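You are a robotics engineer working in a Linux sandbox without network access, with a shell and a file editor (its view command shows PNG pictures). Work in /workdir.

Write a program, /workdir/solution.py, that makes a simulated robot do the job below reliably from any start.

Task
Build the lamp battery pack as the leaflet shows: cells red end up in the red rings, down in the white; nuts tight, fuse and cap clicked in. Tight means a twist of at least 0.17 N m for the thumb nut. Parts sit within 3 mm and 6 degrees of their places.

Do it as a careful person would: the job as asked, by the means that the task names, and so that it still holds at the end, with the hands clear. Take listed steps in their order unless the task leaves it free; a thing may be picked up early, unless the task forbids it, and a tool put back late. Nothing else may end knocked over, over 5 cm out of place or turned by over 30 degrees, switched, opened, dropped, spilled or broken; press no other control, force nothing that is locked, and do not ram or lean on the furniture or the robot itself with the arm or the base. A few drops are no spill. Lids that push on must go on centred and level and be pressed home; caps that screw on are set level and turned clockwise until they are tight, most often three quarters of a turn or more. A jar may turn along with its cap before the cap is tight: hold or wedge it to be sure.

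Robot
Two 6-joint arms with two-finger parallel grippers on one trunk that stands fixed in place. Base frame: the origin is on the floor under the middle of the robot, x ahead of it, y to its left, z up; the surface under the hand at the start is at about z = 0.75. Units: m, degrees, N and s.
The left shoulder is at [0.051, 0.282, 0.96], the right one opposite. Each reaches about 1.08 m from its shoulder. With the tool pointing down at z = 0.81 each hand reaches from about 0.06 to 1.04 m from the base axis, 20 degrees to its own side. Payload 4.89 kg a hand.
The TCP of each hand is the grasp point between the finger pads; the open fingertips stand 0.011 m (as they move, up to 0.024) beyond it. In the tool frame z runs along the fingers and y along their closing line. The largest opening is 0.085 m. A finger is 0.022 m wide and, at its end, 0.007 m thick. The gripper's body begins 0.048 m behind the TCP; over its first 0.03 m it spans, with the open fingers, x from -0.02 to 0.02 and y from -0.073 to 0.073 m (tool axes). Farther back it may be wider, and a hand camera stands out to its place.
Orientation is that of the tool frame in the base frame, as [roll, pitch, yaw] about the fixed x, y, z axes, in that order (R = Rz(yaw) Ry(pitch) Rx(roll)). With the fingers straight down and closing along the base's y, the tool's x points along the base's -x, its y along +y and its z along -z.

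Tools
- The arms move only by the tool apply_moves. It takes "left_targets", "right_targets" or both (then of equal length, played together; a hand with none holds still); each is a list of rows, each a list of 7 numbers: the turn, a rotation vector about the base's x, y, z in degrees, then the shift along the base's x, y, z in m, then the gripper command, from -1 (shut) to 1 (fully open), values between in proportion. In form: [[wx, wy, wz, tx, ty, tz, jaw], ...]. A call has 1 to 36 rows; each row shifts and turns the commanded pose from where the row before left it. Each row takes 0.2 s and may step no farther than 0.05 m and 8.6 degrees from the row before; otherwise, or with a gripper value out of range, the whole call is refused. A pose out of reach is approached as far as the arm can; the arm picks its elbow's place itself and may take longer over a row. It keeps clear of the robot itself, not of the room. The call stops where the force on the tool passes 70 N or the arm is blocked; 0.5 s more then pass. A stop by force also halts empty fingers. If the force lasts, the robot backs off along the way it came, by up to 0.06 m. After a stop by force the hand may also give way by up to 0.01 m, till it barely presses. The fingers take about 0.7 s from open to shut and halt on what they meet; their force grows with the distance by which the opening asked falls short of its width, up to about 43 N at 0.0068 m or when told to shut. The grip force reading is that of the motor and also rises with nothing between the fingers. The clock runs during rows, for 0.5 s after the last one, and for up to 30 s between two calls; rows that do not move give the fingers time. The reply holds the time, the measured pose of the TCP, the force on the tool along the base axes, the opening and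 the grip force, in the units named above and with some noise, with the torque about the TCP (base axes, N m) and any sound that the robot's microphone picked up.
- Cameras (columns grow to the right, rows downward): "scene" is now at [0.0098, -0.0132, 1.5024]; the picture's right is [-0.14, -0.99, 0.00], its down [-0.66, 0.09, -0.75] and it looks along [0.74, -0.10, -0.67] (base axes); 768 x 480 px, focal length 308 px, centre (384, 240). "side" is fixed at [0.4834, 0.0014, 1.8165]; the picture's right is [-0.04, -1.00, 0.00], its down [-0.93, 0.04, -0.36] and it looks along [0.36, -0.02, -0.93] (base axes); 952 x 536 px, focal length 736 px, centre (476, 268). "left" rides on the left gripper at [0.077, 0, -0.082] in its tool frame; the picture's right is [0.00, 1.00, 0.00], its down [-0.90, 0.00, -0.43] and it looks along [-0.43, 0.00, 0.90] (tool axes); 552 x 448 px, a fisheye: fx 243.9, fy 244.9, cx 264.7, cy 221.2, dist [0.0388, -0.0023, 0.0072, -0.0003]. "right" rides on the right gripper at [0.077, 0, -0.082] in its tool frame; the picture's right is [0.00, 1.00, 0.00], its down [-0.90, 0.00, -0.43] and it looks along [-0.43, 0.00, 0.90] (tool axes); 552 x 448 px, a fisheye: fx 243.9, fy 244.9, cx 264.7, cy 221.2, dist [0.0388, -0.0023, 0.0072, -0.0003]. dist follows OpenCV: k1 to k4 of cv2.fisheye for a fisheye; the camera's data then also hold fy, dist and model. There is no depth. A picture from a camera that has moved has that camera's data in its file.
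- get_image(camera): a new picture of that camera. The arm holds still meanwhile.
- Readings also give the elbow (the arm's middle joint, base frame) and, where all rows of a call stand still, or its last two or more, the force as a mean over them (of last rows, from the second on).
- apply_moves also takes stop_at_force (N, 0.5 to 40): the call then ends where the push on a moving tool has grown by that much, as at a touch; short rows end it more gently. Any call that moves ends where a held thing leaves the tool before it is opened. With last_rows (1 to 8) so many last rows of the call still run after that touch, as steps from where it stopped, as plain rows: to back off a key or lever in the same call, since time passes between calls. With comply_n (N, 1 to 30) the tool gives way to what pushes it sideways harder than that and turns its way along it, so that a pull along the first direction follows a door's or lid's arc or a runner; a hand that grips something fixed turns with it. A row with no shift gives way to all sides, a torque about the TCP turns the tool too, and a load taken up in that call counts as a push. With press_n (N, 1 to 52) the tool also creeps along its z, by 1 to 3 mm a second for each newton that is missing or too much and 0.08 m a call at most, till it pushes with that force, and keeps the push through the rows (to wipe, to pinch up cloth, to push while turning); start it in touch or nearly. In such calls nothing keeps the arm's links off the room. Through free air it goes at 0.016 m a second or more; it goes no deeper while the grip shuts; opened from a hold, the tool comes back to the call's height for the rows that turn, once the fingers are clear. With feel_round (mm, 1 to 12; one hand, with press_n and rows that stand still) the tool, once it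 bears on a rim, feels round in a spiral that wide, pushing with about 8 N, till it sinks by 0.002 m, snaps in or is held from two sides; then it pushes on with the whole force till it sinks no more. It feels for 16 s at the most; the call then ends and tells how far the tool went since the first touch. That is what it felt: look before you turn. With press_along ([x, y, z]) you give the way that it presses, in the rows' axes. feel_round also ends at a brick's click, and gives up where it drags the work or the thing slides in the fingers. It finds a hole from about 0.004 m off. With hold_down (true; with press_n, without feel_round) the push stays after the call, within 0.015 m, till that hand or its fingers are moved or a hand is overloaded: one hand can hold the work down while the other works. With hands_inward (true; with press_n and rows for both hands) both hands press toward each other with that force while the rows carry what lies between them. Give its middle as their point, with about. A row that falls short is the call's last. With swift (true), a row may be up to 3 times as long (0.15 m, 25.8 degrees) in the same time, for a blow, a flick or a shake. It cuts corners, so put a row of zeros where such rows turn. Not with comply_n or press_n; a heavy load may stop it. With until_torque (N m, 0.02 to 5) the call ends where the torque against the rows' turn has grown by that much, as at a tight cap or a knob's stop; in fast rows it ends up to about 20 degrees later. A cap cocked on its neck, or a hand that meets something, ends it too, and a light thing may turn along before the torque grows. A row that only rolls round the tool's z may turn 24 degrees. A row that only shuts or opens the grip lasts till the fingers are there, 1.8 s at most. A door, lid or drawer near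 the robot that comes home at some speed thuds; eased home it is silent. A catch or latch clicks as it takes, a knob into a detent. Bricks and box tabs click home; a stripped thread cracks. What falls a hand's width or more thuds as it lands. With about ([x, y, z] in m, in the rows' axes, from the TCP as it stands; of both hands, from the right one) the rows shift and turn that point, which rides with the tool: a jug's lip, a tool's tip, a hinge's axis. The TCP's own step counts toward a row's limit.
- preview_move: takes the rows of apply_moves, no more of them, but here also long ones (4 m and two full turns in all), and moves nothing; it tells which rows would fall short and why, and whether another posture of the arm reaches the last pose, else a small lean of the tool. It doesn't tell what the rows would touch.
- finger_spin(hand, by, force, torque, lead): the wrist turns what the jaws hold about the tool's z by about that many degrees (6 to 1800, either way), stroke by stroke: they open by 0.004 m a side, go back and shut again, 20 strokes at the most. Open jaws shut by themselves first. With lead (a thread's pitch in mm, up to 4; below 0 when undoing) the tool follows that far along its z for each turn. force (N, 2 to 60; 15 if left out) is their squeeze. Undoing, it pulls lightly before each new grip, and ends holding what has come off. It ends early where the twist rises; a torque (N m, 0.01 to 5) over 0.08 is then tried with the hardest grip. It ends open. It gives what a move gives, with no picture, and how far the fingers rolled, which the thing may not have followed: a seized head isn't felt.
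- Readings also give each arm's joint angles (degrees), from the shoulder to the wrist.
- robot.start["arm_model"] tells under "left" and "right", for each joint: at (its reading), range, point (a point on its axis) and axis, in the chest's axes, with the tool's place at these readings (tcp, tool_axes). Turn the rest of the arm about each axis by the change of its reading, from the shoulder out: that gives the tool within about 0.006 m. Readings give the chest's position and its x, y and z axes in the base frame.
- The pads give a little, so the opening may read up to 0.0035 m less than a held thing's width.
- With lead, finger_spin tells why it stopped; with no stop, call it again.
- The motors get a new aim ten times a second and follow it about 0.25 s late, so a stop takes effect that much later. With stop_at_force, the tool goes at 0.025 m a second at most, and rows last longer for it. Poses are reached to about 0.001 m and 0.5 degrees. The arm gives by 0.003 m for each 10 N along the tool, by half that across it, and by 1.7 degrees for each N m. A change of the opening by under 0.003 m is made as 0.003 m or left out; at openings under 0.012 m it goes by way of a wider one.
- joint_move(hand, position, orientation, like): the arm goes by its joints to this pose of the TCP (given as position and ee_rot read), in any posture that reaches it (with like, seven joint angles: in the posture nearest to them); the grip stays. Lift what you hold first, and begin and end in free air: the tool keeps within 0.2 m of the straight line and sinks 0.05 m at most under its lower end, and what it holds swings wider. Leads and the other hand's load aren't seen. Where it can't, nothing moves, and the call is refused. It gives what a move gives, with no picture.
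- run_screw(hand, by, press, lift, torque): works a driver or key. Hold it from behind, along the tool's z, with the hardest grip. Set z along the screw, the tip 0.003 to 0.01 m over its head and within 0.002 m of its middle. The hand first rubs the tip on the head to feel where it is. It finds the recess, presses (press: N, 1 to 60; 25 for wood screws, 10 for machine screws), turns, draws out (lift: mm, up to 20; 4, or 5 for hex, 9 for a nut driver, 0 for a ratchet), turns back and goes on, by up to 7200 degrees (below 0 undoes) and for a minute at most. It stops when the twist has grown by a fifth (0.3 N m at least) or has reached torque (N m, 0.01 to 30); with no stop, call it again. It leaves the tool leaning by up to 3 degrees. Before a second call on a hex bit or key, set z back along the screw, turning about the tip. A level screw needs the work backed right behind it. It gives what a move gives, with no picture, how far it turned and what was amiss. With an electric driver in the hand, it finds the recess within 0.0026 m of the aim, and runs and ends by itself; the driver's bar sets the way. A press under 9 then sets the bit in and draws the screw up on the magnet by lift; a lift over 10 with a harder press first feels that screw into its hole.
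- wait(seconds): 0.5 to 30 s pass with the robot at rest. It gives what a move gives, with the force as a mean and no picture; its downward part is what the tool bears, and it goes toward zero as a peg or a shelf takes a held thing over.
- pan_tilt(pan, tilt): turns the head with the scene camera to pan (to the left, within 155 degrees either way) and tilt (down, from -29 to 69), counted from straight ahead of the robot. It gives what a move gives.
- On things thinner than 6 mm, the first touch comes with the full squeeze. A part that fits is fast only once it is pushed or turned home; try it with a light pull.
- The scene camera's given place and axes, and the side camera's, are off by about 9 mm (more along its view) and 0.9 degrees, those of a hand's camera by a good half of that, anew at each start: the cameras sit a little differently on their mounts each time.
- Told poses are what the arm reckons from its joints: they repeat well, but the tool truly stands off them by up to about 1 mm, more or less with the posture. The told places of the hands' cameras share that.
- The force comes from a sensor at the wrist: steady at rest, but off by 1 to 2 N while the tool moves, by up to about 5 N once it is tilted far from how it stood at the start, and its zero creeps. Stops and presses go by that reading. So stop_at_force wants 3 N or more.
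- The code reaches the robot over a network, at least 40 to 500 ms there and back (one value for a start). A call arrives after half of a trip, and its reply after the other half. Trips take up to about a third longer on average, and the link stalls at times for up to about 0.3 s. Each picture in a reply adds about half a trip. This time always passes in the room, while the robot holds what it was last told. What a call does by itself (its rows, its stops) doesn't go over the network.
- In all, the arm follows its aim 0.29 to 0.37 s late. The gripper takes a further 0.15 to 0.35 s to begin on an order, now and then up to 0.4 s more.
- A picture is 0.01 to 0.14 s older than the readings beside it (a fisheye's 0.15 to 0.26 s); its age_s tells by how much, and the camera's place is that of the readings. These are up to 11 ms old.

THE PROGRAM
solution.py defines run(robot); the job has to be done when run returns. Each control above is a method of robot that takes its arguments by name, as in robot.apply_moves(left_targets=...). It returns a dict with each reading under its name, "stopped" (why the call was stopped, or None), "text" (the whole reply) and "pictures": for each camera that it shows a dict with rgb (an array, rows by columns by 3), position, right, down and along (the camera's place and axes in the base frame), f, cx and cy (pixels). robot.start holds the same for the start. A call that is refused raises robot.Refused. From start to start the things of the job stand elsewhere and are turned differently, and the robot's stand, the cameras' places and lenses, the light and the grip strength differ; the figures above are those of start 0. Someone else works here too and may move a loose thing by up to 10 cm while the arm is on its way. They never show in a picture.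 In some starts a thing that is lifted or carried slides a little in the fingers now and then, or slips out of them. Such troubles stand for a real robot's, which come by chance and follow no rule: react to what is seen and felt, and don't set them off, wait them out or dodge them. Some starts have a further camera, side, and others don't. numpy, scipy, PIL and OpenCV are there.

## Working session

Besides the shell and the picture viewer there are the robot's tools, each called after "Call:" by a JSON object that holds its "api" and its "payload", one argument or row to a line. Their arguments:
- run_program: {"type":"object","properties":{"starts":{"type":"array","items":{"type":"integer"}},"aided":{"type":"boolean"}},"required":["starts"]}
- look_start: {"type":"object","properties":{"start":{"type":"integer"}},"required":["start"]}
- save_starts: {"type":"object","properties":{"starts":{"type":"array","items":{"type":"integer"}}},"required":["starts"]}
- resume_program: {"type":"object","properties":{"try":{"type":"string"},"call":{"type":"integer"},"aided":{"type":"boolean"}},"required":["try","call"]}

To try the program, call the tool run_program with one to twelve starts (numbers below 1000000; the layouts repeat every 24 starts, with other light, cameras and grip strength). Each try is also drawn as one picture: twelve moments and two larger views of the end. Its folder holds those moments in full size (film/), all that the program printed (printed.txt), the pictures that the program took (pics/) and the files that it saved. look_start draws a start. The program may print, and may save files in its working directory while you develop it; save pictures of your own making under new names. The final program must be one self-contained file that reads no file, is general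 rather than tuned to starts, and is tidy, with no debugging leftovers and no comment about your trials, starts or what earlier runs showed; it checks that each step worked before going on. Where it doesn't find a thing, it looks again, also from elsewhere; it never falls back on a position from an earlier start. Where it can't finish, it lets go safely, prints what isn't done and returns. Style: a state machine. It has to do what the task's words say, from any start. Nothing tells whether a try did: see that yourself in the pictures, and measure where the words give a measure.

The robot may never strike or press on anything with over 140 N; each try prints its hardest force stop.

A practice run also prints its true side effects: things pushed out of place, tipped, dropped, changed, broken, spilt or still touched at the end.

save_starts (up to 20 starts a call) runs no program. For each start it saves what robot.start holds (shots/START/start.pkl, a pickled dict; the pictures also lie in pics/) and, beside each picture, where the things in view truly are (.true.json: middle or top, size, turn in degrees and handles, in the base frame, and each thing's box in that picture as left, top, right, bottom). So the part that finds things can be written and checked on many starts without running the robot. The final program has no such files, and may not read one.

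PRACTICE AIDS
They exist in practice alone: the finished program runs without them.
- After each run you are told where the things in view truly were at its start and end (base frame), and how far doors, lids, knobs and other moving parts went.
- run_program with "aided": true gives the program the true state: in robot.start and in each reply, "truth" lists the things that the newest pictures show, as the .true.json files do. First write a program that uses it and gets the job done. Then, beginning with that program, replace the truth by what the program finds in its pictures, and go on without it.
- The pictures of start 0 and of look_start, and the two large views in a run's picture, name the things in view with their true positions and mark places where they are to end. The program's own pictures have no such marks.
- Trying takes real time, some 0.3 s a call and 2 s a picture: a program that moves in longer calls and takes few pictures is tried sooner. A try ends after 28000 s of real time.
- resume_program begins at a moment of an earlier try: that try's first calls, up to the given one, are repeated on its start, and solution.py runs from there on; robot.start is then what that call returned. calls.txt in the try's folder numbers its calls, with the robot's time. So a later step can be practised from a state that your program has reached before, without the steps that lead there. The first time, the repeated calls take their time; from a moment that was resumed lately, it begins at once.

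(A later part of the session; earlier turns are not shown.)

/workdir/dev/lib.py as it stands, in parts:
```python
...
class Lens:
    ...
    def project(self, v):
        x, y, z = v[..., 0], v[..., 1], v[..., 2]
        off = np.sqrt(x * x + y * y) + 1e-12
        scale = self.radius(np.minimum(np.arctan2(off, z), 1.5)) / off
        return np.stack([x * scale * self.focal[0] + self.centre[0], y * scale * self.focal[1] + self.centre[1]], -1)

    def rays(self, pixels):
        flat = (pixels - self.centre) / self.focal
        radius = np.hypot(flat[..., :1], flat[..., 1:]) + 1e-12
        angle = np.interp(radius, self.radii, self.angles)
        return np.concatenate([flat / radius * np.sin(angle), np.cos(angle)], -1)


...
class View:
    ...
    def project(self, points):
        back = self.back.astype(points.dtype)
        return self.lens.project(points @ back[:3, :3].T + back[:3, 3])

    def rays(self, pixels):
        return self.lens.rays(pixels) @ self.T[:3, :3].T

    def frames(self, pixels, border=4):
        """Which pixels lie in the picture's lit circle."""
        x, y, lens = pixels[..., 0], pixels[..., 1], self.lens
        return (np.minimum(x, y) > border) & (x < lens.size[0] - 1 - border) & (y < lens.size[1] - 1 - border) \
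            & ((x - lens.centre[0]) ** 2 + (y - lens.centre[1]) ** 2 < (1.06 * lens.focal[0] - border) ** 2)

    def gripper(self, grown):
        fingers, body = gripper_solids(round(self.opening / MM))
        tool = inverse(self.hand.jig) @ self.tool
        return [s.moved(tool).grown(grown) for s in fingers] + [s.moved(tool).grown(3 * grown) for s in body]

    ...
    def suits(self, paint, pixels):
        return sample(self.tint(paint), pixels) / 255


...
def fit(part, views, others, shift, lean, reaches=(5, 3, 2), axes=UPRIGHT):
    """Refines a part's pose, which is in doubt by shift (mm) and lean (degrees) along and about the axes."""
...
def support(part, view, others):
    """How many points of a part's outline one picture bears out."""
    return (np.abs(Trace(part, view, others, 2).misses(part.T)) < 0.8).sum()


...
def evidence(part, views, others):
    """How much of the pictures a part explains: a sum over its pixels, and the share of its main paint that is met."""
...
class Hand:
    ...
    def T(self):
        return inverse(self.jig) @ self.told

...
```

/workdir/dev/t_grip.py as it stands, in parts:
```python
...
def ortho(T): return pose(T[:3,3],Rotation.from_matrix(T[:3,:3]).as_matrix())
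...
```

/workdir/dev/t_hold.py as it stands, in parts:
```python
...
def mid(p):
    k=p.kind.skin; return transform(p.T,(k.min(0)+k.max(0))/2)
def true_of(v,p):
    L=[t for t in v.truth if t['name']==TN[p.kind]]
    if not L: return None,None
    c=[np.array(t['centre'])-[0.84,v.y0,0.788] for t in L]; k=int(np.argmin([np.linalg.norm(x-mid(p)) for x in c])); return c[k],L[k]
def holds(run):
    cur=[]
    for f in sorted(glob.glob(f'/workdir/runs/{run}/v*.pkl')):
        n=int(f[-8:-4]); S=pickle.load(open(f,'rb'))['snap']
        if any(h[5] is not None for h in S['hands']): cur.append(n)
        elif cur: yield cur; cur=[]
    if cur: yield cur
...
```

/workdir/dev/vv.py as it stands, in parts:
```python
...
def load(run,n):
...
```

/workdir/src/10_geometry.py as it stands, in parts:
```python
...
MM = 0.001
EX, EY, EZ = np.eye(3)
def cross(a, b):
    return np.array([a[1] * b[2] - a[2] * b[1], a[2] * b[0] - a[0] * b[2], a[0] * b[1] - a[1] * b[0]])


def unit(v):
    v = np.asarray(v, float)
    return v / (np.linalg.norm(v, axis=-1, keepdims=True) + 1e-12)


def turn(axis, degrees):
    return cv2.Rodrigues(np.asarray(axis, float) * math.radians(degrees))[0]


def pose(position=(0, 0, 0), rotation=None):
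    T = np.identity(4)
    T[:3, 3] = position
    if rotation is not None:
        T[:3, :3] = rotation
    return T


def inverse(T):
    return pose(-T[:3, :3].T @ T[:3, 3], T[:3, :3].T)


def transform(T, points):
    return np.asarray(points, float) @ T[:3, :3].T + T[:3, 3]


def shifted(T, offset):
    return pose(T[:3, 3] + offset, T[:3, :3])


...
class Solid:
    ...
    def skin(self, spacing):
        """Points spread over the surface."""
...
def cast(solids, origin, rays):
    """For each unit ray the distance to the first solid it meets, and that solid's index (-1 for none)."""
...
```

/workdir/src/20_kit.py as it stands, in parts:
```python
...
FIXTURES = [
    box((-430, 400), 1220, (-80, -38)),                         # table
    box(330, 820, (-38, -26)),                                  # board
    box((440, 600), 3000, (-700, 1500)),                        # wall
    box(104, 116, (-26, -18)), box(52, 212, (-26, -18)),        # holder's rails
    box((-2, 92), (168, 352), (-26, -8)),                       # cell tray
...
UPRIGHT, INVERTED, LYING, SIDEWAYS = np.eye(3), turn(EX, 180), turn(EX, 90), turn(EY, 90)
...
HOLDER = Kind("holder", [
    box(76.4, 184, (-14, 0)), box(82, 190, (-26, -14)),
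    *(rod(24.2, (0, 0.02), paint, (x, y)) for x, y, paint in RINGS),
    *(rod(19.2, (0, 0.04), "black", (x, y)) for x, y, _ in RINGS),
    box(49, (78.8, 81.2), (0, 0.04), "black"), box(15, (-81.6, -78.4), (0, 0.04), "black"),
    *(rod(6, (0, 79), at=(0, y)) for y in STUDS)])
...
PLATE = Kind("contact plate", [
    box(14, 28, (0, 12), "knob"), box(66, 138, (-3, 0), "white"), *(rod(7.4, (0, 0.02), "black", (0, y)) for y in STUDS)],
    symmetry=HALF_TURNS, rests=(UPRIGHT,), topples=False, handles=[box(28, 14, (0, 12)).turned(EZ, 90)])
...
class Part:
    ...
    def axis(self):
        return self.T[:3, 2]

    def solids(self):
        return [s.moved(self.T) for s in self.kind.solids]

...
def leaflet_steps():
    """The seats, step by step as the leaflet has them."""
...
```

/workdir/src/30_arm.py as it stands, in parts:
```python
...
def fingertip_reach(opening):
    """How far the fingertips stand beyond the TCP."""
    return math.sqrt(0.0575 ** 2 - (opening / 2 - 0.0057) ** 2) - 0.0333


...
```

View /tmp/vv.png

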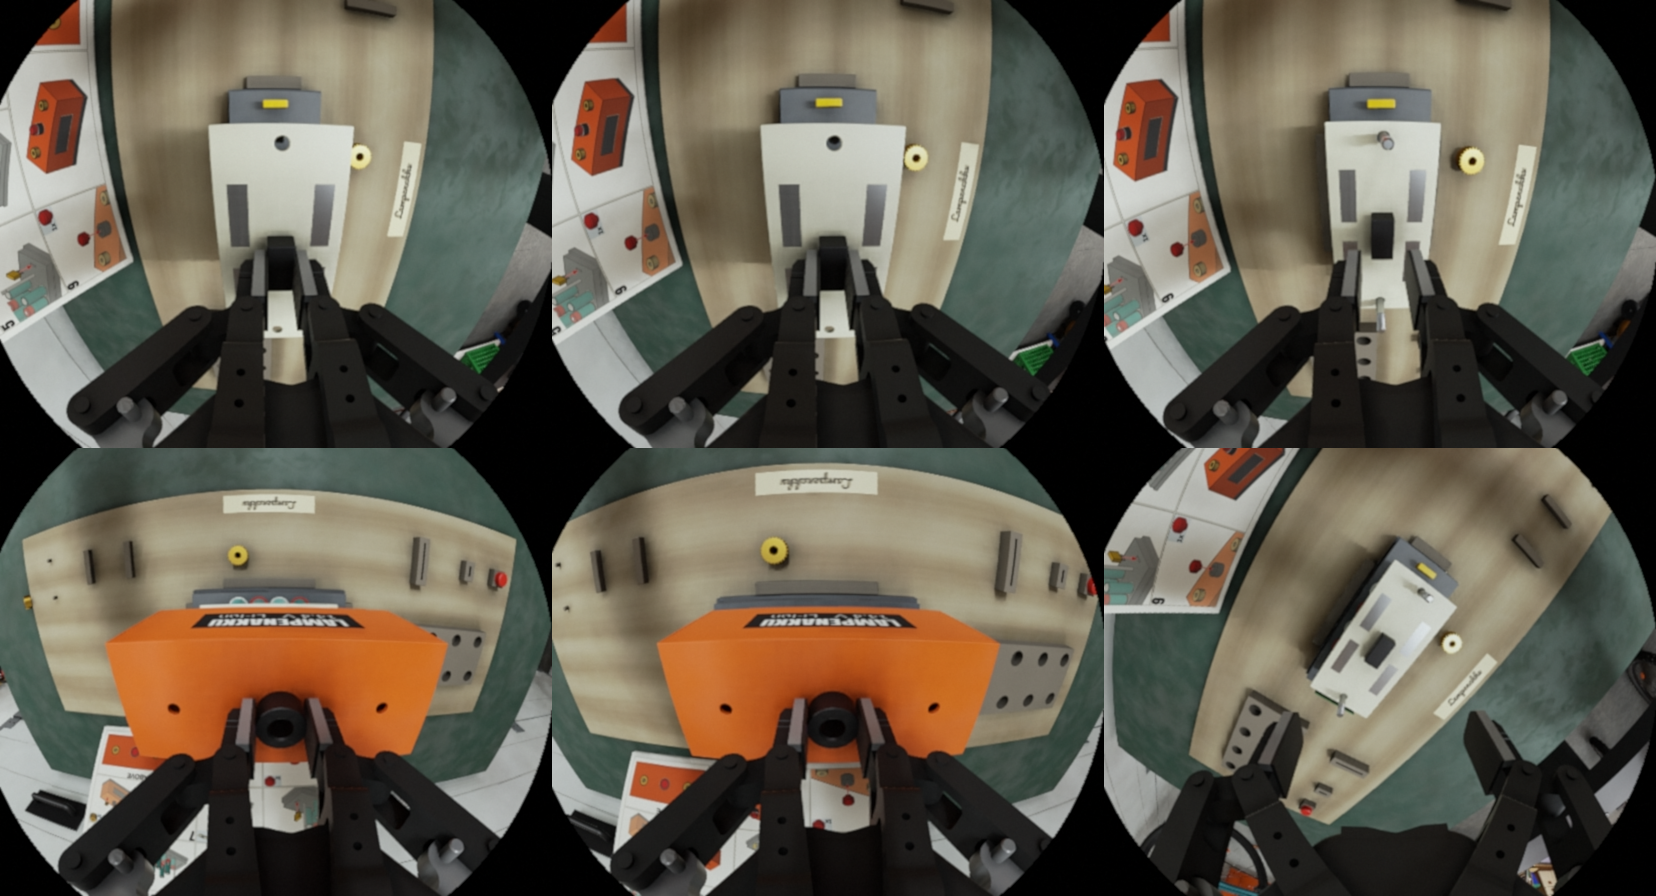

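```bash
cd /workdir/dev && export OMP_NUM_THREADS=1 OPENBLAS_NUM_THREADS=1 && cat > t_grip2.py <<'EOF'
from t_grip import *
def axes_of(h):
    y=h.T[:3,1]; z=unit(EZ-y*(y@EZ)); return np.stack([cross(y,z),y,z],1)
def painted(part,view,others):
    own=part.solids(); hull=view.project(part.skin()); low,high=hull.min(0),hull.max(0); step=max(1.0,(high-low).max()/40)
    px=np.mgrid[low[0]:high[0]:step,low[1]:high[1]:step].reshape(2,-1).T; px=px[view.frames(px)]
    idx=cast(own+list(others)+view.gripper(2*MM),view.eye,view.rays(px))[1]
    s=np.concatenate([view.suits(o.paint,px[idx==k]) for k,o in enumerate(own) if (idx==k).any()] or [[0]]); return s.mean(),len(s)*step**2
rows=[]
for run in sys.argv[1:]:
    for H in holds(run):
        g=None
        for i,n in enumerate(H[:3]):
            v=load(run,n); h=v.hand; g=h.grip if g is None else g; o=v.others(h.load)
            p=Part(h.load.kind,h.T@g); s0=painted(p,v,o); met=fit(p,[v],o,(0.4,0.15,2.5),(0.3,0.5,0.3),(5,3,2),axes_of(h)); s=painted(p,v,o)
            c,t=true_of(v,p); hold=Part(HOLDER,ortho(v.holder.T)); ch,_=true_of(v,hold); e=np.full(3,np.nan)
            if i==2 and c is not None and ch is not None and v.state=='insert':
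                fit(hold,[v],v.others(v.holder),(1.2,1.2,0.5),(0.05,0.05,0.8),(3,2)); e=axes_of(h).T@(mid(p)-c-(mid(hold)-ch))*1e3
            rows.append((run[4:],n,p.kind.name,round(p.axis[2]),met,s0[0],s[0],s[1],axes_of(h).T@(p.position-(h.T@g)[:3,3])*1e3,e))
pickle.dump(rows,open('/tmp/grip2.pkl','wb'))
for k in KN:
    R=[r for r in rows if r[2]==k]
    if R:
        print(k,len(R),'met',np.percentile([r[4] for r in R],[0,2,10,50]).round(2).tolist(),'paint',np.percentile([r[6] for r in R],[0,2,10,50]).round(2).tolist())
        for up in (1,-1):
            e=np.array([r[9] for r in R if r[3]==up and np.isfinite(r[9][0]) and abs(r[9][2])<8])
            if len(e): print('   ',up,len(e),'mean',e.mean(0).round(2).tolist(),'sd',e.std(0).round(2).tolist(),'max',np.abs(e).max(0))
for r in rows:
    if (r[4]<0.45 or r[6]<0.7 or abs(r[8][2])>2.2) and r[2]!='circuit board': print(*r[:4],'met %.2f paint %.2f>%.2f px %d'%r[4:8],r[8],r[9])
EOF
time python3 t_grip2.py 013_start{0,1,2,3,7,9,12,15,21,38}
```

```text
cover 11 met [0.91, 0.91, 0.91, 0.94] paint [0.91, 0.91, 0.91, 0.93]
    1 2 mean [0.65, -0.16, -0.58] sd [0.29, 0.59, 0.23] max [0.9 0.7 0.8]
contact plate 9 met [0.7, 0.72, 0.8, 0.89] paint [0.27, 0.3, 0.42, 0.54]
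    1 3 mean [-0.37, 0.04, -0.46] sd [0.25, 0.33, 0.47] max [0.6 0.4 1.1]
cell 260 met [0.3, 0.51, 0.63, 0.82] paint [0.35, 0.5, 0.72, 0.89]
    1 40 mean [0.52, -0.02, -0.46] sd [0.38, 0.33, 0.57] max [1.4 0.8 1.9]
    -1 41 mean [-0.36, -0.11, -0.28] sd [0.7, 0.43, 0.77] max [1.8 0.9 2. ]
circuit board 24 met [0.43, 0.47, 0.75, 0.93] paint [0.13, 0.18, 0.25, 0.63]
    1 7 mean [-0.03, 0.16, -0.11] sd [0.41, 0.17, 0.47] max [0.8 0.4 1. ]
fuse 32 met [0.39, 0.4, 0.44, 0.68] paint [0.72, 0.73, 0.8, 0.86]
    1 6 mean [0.07, -0.02, -0.0] sd [0.46, 0.31, 0.43] max [0.9 0.4 0.6]
thumb nut 58 met [0.8, 0.82, 0.84, 0.87] paint [0.89, 0.89, 0.9, 0.9]
start0 231 cell -1 met 0.55 paint 0.65>0.69 px 2093 [ 0.2  0.6 -0.7] [ 1.3 -0.1 -1.1]
start0 318 fuse 1 met 0.39 paint 0.80>0.83 px 875 [ 0.1 -0.1 -1.2] [ 0.9  0.4 -0.4]
start0 338 contact plate 1 met 0.83 paint 0.46>0.46 px 17738 [ 0.2  0.  -0.5] [nan nan nan]
start0 343 contact plate 1 met 0.93 paint 0.66>0.66 px 17643 [ 0.1 -0.1 -0.3] [-0.5 -0.4 -0.3]
start1 163 cell -1 met 0.64 paint 0.60>0.61 px 1758 [ 0.1  0.  -0.3] [-0.2  0.4 -0.7]
start1 287 fuse 1 met 0.40 paint 0.81>0.83 px 905 [ 0.1 -0.  -0.7] [ 0.1 -0.4 -0.5]
start1 306 contact plate 1 met 0.82 paint 0.27>0.27 px 19864 [-0.   0.3 -0.2] [nan nan nan]
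start1 308 contact plate 1 met 0.92 paint 0.62>0.62 px 19934 [ 0.   0.4 -0.3] [nan nan nan]
start1 311 contact plate 1 met 0.93 paint 0.62>0.62 px 19927 [ 0.1  0.2 -0.5] [-0.6  0.4 -1.1]
start2 161 cell 1 met 0.99 paint 0.81>0.89 px 2080 [ 0.  -0.9 -2.5] [nan nan nan]
start2 164 cell 1 met 0.84 paint 0.79>0.90 px 2080 [ 0.  -0.7 -3.1] [ 0.8  0.5 -0.2]
start3 169 cell -1 met 0.43 paint 0.68>0.69 px 1822 [0.  0.1 0. ] [-0.6 -0.5 -0. ]
start3 212 cell -1 met 0.89 paint 0.87>0.92 px 3379 [-0.1  0.6 -2.7] [nan nan nan]
start3 215 cell -1 met 0.74 paint 0.86>0.90 px 2134 [ 0.   0.3 -3. ] [-0.7 -0.2 -0.7]
start3 236 cell -1 met 0.69 paint 0.69>0.78 px 825 [ 1.6  0.1 -2.3] [nan nan nan]
start3 400 fuse 1 met 0.45 paint 0.79>0.81 px 1144 [ 0.2  0.2 -1.3] [nan nan nan]
start3 403 fuse 1 met 0.44 paint 0.79>0.82 px 1138 [ 0.   0.  -1.3] [ 0.1 -0.3 -0.4]
start7 177 cell -1 met 0.30 paint 0.51>0.50 px 2716 [-0.1  0.3  0.4] [nan nan nan]
start7 179 cell -1 met 0.37 paint 0.36>0.45 px 2682 [-0.1 -0.3 -7.1] [nan nan nan]
start7 182 cell -1 met 0.30 paint 0.35>0.41 px 2718 [-0.2  0.1 -6.5] [nan nan nan]
start7 207 cell -1 met 0.82 paint 0.67>0.68 px 1670 [-0.1 -0.2  0.2] [nan nan nan]
start9 166 cell 1 met 0.70 paint 0.59>0.58 px 1522 [-0.2 -0.1  1.1] [ 1.1 -0.4  0.4]
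start9 186 cell -1 met 0.69 paint 0.52>0.52 px 2087 [-0.3  0.1 -0.3] [ 0.4 -0.3 -0.7]
start9 207 cell -1 met 0.78 paint 0.70>0.70 px 2215 [ 0.1  0.  -0.2] [-0.  -0.4 -0.4]
start9 249 cell -1 met 0.51 paint 0.66>0.68 px 1152 [ 0.6 -0.5 -3.1] [nan nan nan]
start9 251 cell -1 met 0.57 paint 0.68>0.70 px 1177 [ 0.7 -0.2 -1.7] [nan nan nan]
start9 254 cell -1 met 0.53 paint 0.65>0.68 px 1163 [ 0.6 -0.1 -0.7] [-0.  -0.1 -1. ]
start9 397 fuse 1 met 0.42 paint 0.82>0.84 px 969 [ 0.1 -0.  -0.9] [-0.7 -0.2  0.4]
start12 147 cell 1 met 0.77 paint 0.55>0.57 px 1400 [ 0.1 -0.3 -0.1] [ 0.5  0.  -0.1]
start12 165 cell 0 met 0.86 paint 0.44>0.44 px 1402 [ 0.2  0.  -0. ] [nan nan nan]
start12 167 cell 0 met 0.69 paint 0.45>0.46 px 1440 [0.2 0.5 0.6] [nan nan nan]
start12 215 cell -1 met 0.55 paint 0.68>0.67 px 1820 [-0.2 -0.2  0.4] [-0.8  0.1  0.6]
start12 278 cell -1 met 0.71 paint 0.72>0.75 px 949 [ 0.3  0.2 -2.5] [nan nan nan]
start12 280 cell -1 met 0.61 paint 0.72>0.77 px 933 [ 0.7  0.3 -2.7] [nan nan nan]
start12 381 fuse 0 met 0.80 paint 0.94>0.94 px 981 [-0.6  0.  -2.4] [nan nan nan]
start12 403 contact plate 1 met 0.70 paint 0.47>0.47 px 21944 [ 0.6 -0.4 -0.4] [nan nan nan]
start12 406 contact plate 1 met 0.88 paint 0.51>0.51 px 22144 [ 0.3  0.4 -0.4] [nan nan nan]
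start12 409 contact plate 1 met 0.89 paint 0.54>0.54 px 22310 [-0.   0.4 -0.5] [-0.   0.2  0. ]
start15 145 cell 1 met 0.65 paint 0.65>0.64 px 1935 [ 0.1 -0.3  0.2] [0.9 0.6 0.2]
start15 165 cell -1 met 0.40 paint 0.67>0.68 px 1682 [-0.  -0.1  0.9] [-0.3  0.   0.6]
start15 186 cell -1 met 0.51 paint 0.52>0.50 px 1698 [-0.1 -0.1  0.2] [-1.3  0.4  0.6]
start21 171 cell -1 met 0.60 paint 0.67>0.66 px 1690 [ 0.  -0.2  0.5] [-0.1 -0.6  0.4]
start21 233 cell -1 met 0.63 paint 0.66>0.69 px 809 [ 0.6 -0.1 -2.1] [nan nan nan]
start21 288 cell -1 met 0.87 paint 0.34>0.35 px 1282 [ 0.1 -0.1  0.3] [-1.8  0.4 -0.2]
start38 222 cell -1 met 0.60 paint 0.61>0.61 px 1368 [-0.2 -0.   0.1] [-0.5  0.2  0.3]
real	0m50.175s
user	0m49.437s
sys	0m1.438s
```

```bash
cd /workdir/dev && export OMP_NUM_THREADS=1 OPENBLAS_NUM_THREADS=1 && cat > t_insp.py <<'EOF'
from t_grip import *
for run in sys.argv[1:]:
    L=open(f'/workdir/runs/{run}/dev.log').read().split('== ')
    for blk in L:
        if not blk.startswith('search'): continue
        ns=[int(x) for x in re.findall(r'(\d+) look',blk)]; V=[load(run,n) for n in ns]
        if not V or len(V[0].fitted)<4 or any(p.kind is PLATE for p in V[0].fitted): continue
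        V=[v for v in V if np.linalg.norm(v.eye[:2])<0.2][:3]
        if len(V)<3: continue
        v=V[0]; hold=Part(HOLDER,ortho(v.holder.T)); seats=[s for st in leaflet_steps() for s in st][:10]
        P=[Part(s.kind,hold.T@s.home) for s in seats]; there=[any(np.linalg.norm(f.position-p.position)<0.006 for f in v.fitted) for p in P]
        out=[]
        for p,t in zip(P,there):
            o=FIXTURES+hold.solids()+[s for q,u in zip(P,there) if u and q is not p for s in q.solids()]
            q=Part(p.kind,p.T); m=fit(q,V,o,1,1,(3,2)); f=Part(p.kind,p.T@pose(rotation=INVERTED)); mf=fit(f,V,o,1,1,(3,2))
            e,ef=evidence(q,V,o),evidence(f,V,o)
            out.append(f"{'+' if t else '-'}{m:.2f}/{mf:.2f} {e[0]:.0f}/{ef[0]:.0f} p{e[1]:.1f}")
        print(run[4:],ns[0],' | '.join(out))
EOF
python3 t_insp.py 013_start{2,3,7,9,12,15,21,38}
```

```text
start2 292 +0.85/0.24 831/-394 p0.6 | +0.85/0.25 905/-458 p0.6 | +0.82/0.20 881/-541 p0.5 | +0.80/0.20 927/-758 p0.6 | +0.73/0.26 560/-512 p0.7 | +0.82/0.30 770/-451 p0.7 | +0.81/0.26 580/-593 p0.7 | +0.85/0.26 688/-612 p0.7 | +0.83/0.83 354/354 p0.6 | -0.00/0.09 -489/-341 p0.0
start2 341 +0.89/0.21 763/-324 p0.6 | +0.84/0.20 860/-485 p0.6 | +0.85/0.24 927/-555 p0.6 | +0.91/0.24 1028/-614 p0.6 | +0.68/0.21 618/-394 p0.6 | +0.74/0.32 757/-416 p0.7 | +0.79/0.24 630/-567 p0.6 | +0.80/0.30 860/-501 p0.7 | +0.95/0.95 496/496 p0.6 | -0.00/0.08 -567/-326 p0.0
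start3 363 +0.86/0.19 941/-391 p0.8 | +0.85/0.20 819/-738 p0.5 | +0.88/0.20 1048/-602 p0.6 | +0.86/0.30 1184/-569 p0.6 | +0.69/0.22 799/-388 p0.7 | +0.76/0.30 923/-426 p0.8 | +0.78/0.24 659/-566 p0.6 | +0.77/0.27 985/-521 p0.8 | +0.94/0.94 597/597 p0.6 | -0.01/0.09 -594/-337 p0.0
start3 411 -0.87/0.18 915/-285 p0.6 | +0.89/0.25 937/-512 p0.6 | -0.87/0.20 1013/-447 p0.6 | +0.87/0.23 1141/-661 p0.6 | +0.64/0.22 750/-391 p0.7 | +0.75/0.32 924/-364 p0.8 | +0.67/0.28 603/-661 p0.6 | +0.83/0.27 1008/-497 p0.8 | -0.87/0.87 639/637 p0.6 | -0.13/0.10 -222/-39 p0.3
start9 412 +0.90/0.21 957/-479 p0.8 | +0.86/0.24 903/-754 p0.6 | +0.83/0.15 983/-605 p0.6 | +0.90/0.24 1143/-671 p0.7 | +0.72/0.22 713/-339 p0.7 | +0.79/0.31 908/-351 p0.8 | +0.86/0.26 660/-547 p0.6 | +0.83/0.30 1015/-407 p0.8 | -0.92/0.92 299/300 p0.6 | -0.26/0.17 403/308 p0.8
start21 261 +0.83/0.14 846/-658 p0.6 | +0.90/0.28 935/-905 p0.5 | +0.85/0.17 759/-861 p0.6 | +0.76/0.22 745/-1096 p0.4 | +0.73/0.29 674/-550 p0.7 | -0.13/0.15 -1412/-1643 p0.0 | +0.74/0.29 444/-733 p0.6 | +0.89/0.27 948/-663 p0.7 | -0.01/0.01 -2083/-2083 p0.0 | -0.00/0.11 -632/-394 p0.0
```

```bash
cd /workdir/dev && export OMP_NUM_THREADS=1 OPENBLAS_NUM_THREADS=1 && cat > t_grip3.py <<'EOF'
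from t_grip import *
def axes_of(h):
    y=h.T[:3,1]; z=unit(EZ-y*(y@EZ)); return np.stack([cross(y,z),y,z],1)
R=pickle.load(open('/tmp/grip2.pkl','rb')); low={(r[0],r[1]) for r in R if r[4]<0.62}
for run in sys.argv[1:]:
    for H in holds(run):
        g=None
        for i,n in enumerate(H[:3]):
            if g is None: g=load(run,n).hand.grip
            if (run[4:],n) not in low: continue
            v=load(run,n); h=v.hand; o=v.others(h.load); A=axes_of(h); kind=h.load.kind; t0=time.time()
            p=Part(kind,h.T@g); T0=p.T; met=fit(p,[v],o,(0.4,0.15,2.5),(0.3,0.5,0.3),(5,3,2),A)
            pads=pose(transform(h.T,(fingertip_reach(h.opening)-0.006)*EZ))
            G=[(s,a,Part(kind,shifted(pads@pose(rotation=turn(A[:,1],a))@inverse(pads)@T0,-s*MM*A[:,2]))) for s in range(0,25,4) for a in range(-40,41,10)]
            G.sort(key=lambda x:-evidence(x[2],[v],o)[0]+0*abs(x[1])); out=[]
            for s,a,q in G[:3]+[x for x in G[3:] if x[1]==0][:1]:
                m=fit(q,[v],o,(0.7,0.15,3),(0.3,4 if a else 0.5,1),(6,3,2),A); out.append(f"({s},{a}) {m:.2f} {support(q,v,o)} e{evidence(q,[v],o)[0]:.0f}")
            print(run[4:],n,kind.name,f'near {met:.2f} {support(p,v,o)} e{evidence(p,[v],o)[0]:.0f} |',' | '.join(out),f'{time.time()-t0:.1f}s')
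EOF
python3 t_grip3.py 013_start{0,1,2,3,7,9,12,15,21,38}
```

```text
start0 231 cell near 0.55 25 e768 | (0,0) 0.57 26 e774 | (0,-10) 0.57 22 e791 | (4,0) 0.53 25 e777 | (8,0) 0.39 19 e307 0.6s
start0 251 cell near 0.55 16 e1077 | (0,-10) 0.68 15 e1126 | (0,0) 0.61 17 e1075 | (8,20) 0.40 6 e891 | (4,0) 0.61 17 e1075 0.6s
start0 315 fuse near 0.48 27 e601 | (4,-10) 0.45 24 e610 | (0,10) 0.49 24 e602 | (0,0) 0.46 27 e598 | (4,0) 0.52 27 e598 0.6s
start0 318 fuse near 0.39 24 e619 | (0,10) 0.27 6 e641 | (4,-10) 0.47 25 e604 | (0,0) 0.39 24 e615 | (4,0) 0.39 24 e616 0.6s
start1 122 cell near 0.60 37 e1084 | (0,0) 0.60 37 e1088 | (0,10) 0.71 45 e951 | (4,0) 0.60 37 e1073 | (8,0) 0.35 17 e566 0.6s
start1 204 cell near 0.61 12 e854 | (0,0) 0.61 14 e865 | (4,0) 0.60 14 e861 | (0,-10) 0.71 21 e897 | (8,0) 0.17 5 e11 0.6s
start1 284 fuse near 0.49 23 e614 | (8,-30) 0.41 22 e637 | (4,-10) 0.44 24 e640 | (0,0) 0.49 24 e615 | (4,0) 0.49 24 e614 0.6s
start1 287 fuse near 0.40 24 e639 | (4,-10) 0.44 24 e641 | (0,0) 0.43 26 e637 | (8,-30) 0.44 25 e637 | (4,0) 0.25 25 e637 0.6s
start2 185 cell near 0.57 31 e826 | (0,0) 0.57 30 e827 | (4,0) 0.57 31 e829 | (0,-10) 0.45 12 e791 | (8,0) 0.54 31 e820 0.6s
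start2 315 fuse near 0.52 25 e719 | (4,-40) 0.41 24 e732 | (0,0) 0.51 25 e722 | (0,-10) 0.49 29 e708 | (4,0) 0.53 25 e726 0.4s
start3 148 cell near 0.58 37 e631 | (0,0) 0.58 37 e630 | (0,10) 0.71 46 e499 | (0,-10) 0.56 38 e687 | (4,0) 0.36 28 e150 0.6s
start3 169 cell near 0.43 17 e618 | (0,0) 0.43 17 e617 | (0,-10) 0.43 10 e599 | (4,0) 0.43 18 e627 | (8,0) 0.17 7 e-27 0.6s
start3 239 cell near 0.53 30 e259 | (0,0) 0.55 34 e262 | (4,0) 0.53 39 e261 | (8,0) 0.54 41 e265 | (12,0) 0.47 34 e255 0.7s
start3 278 circuit board near 0.43 7 e-36 | (0,-40) 0.91 31 e24 | (4,-40) 0.84 32 e12 | (0,-30) 0.85 27 e-5 | (0,0) 0.39 16 e-104 0.4s
start3 343 fuse near 0.56 27 e718 | (4,-10) 0.54 28 e715 | (0,10) 0.59 29 e766 | (4,-20) 0.45 21 e742 | (0,0) 0.56 26 e718 0.7s
start3 346 fuse near 0.50 26 e761 | (0,10) 0.48 26 e786 | (4,-10) 0.55 27 e763 | (0,0) 0.50 26 e759 | (4,0) 0.50 26 e758 0.6s
start3 400 fuse near 0.45 21 e794 | (4,-10) 0.57 23 e800 | (0,10) 0.48 27 e805 | (4,-20) 0.51 17 e801 | (0,0) 0.48 25 e783 0.7s
start3 403 fuse near 0.44 18 e802 | (4,-10) 0.48 24 e790 | (0,10) 0.52 36 e822 | (4,-20) 0.49 24 e811 | (0,0) 0.44 19 e797 0.6s
start7 162 cell near 0.52 27 e780 | (0,0) 0.52 26 e779 | (4,0) 0.50 25 e771 | (0,-10) 0.45 15 e776 | (8,0) 0.50 26 e790 0.6s
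start7 177 cell near 0.30 23 e-30 | (20,0) 0.80 73 e1703 | (24,0) 0.80 74 e1706 | (16,0) 0.80 73 e1701 | (12,0) 0.80 72 e1703 0.5s
start7 179 cell near 0.37 30 e-111 | (16,0) 0.70 51 e548 | (12,0) 0.70 51 e543 | (12,-10) 0.72 71 e628 | (20,0) 0.71 53 e550 0.5s
start7 182 cell near 0.30 21 e-302 | (16,0) 0.56 54 e428 | (12,0) 0.57 54 e424 | (12,-10) 0.64 63 e487 | (20,0) 0.55 54 e426 0.5s
start7 232 cell near 0.59 19 e1215 | (0,0) 0.59 21 e1214 | (4,0) 0.59 20 e1209 | (0,-10) 0.57 11 e1217 | (8,0) 0.42 17 e1177 0.6s
start9 127 cell near 0.57 33 e753 | (0,0) 0.57 34 e759 | (0,-10) 0.58 34 e796 | (4,0) 0.57 34 e766 | (8,0) 0.36 25 e360 0.6s
start9 249 cell near 0.51 44 e204 | (0,0) 0.52 49 e214 | (4,0) 0.51 46 e209 | (0,-10) 0.76 78 e313 | (8,0) 0.50 48 e214 0.5s
start9 251 cell near 0.57 40 e261 | (0,0) 0.60 40 e260 | (4,0) 0.58 38 e259 | (0,-10) 0.79 79 e343 | (8,0) 0.55 40 e269 0.7s
start9 254 cell near 0.53 44 e201 | (0,0) 0.53 42 e216 | (0,-10) 0.86 85 e333 | (4,0) 0.52 43 e207 | (8,0) 0.53 44 e206 0.6s
start9 332 fuse near 0.61 37 e610 | (4,-40) 0.43 16 e687 | (4,-30) 0.44 26 e638 | (0,0) 0.68 42 e599 | (4,0) 0.65 42 e599 0.4s
start9 394 fuse near 0.52 32 e663 | (4,-10) 0.55 31 e679 | (0,0) 0.53 31 e661 | (4,-20) 0.48 25 e647 | (4,0) 0.53 32 e662 0.6s
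start9 397 fuse near 0.42 24 e705 | (4,-10) 0.48 26 e705 | (0,10) 0.50 22 e740 | (0,0) 0.42 26 e702 | (4,0) 0.23 1 e702 0.6s
start12 215 cell near 0.55 17 e532 | (0,0) 0.55 21 e533 | (0,-10) 0.58 22 e635 | (4,0) 0.60 17 e529 | (8,0) 0.22 11 e253 0.6s
start12 280 cell near 0.61 50 e304 | (0,0) 0.52 51 e318 | (4,0) 0.50 46 e315 | (8,0) 0.55 51 e291 | (12,0) 0.49 50 e294 0.7s
start12 384 fuse near 0.59 33 e718 | (0,0) 0.57 34 e712 | (4,-10) 0.54 28 e702 | (4,-20) 0.52 28 e699 | (4,0) 0.57 34 e712 0.6s
start12 387 fuse near 0.45 16 e746 | (0,0) 0.42 23 e738 | (4,-10) 0.50 27 e725 | (0,10) 0.40 6 e778 | (4,0) 0.43 24 e744 0.6s
start15 165 cell near 0.40 16 e615 | (0,0) 0.41 16 e617 | (0,10) 0.36 15 e547 | (4,10) 0.36 15 e551 | (4,0) 0.41 16 e604 0.6s
start15 186 cell near 0.51 21 e16 | (0,0) 0.51 20 e22 | (0,-10) 0.50 20 e89 | (4,10) 0.42 18 e-45 | (4,0) 0.57 21 e39 0.6s
start21 171 cell near 0.60 18 e472 | (0,0) 0.60 18 e471 | (4,0) 0.59 16 e476 | (0,-10) 0.60 23 e518 | (8,0) 0.25 16 e443 0.6s
start21 381 circuit board near 0.51 12 e72 | (4,-10) 0.82 23 e48 | (0,0) 0.69 22 e42 | (8,-10) 0.81 32 e54 | (4,0) 0.74 25 e67 0.4s
start38 222 cell near 0.60 14 e318 | (0,0) 0.60 14 e320 | (4,0) 0.57 14 e316 | (0,10) 0.57 22 e279 | (8,0) 0.58 14 e320 0.6s
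start38 243 cell near 0.58 28 e715 | (0,0) 0.58 25 e709 | (4,0) 0.62 27 e717 | (0,-10) 0.60 27 e738 | (8,0) 0.27 14 e222 0.6s
start38 264 cell near 0.60 13 e792 | (0,0) 0.62 13 e799 | (4,0) 0.62 13 e791 | (4,10) 0.64 19 e784 | (8,0) 0.19 7 e119 0.6s
```

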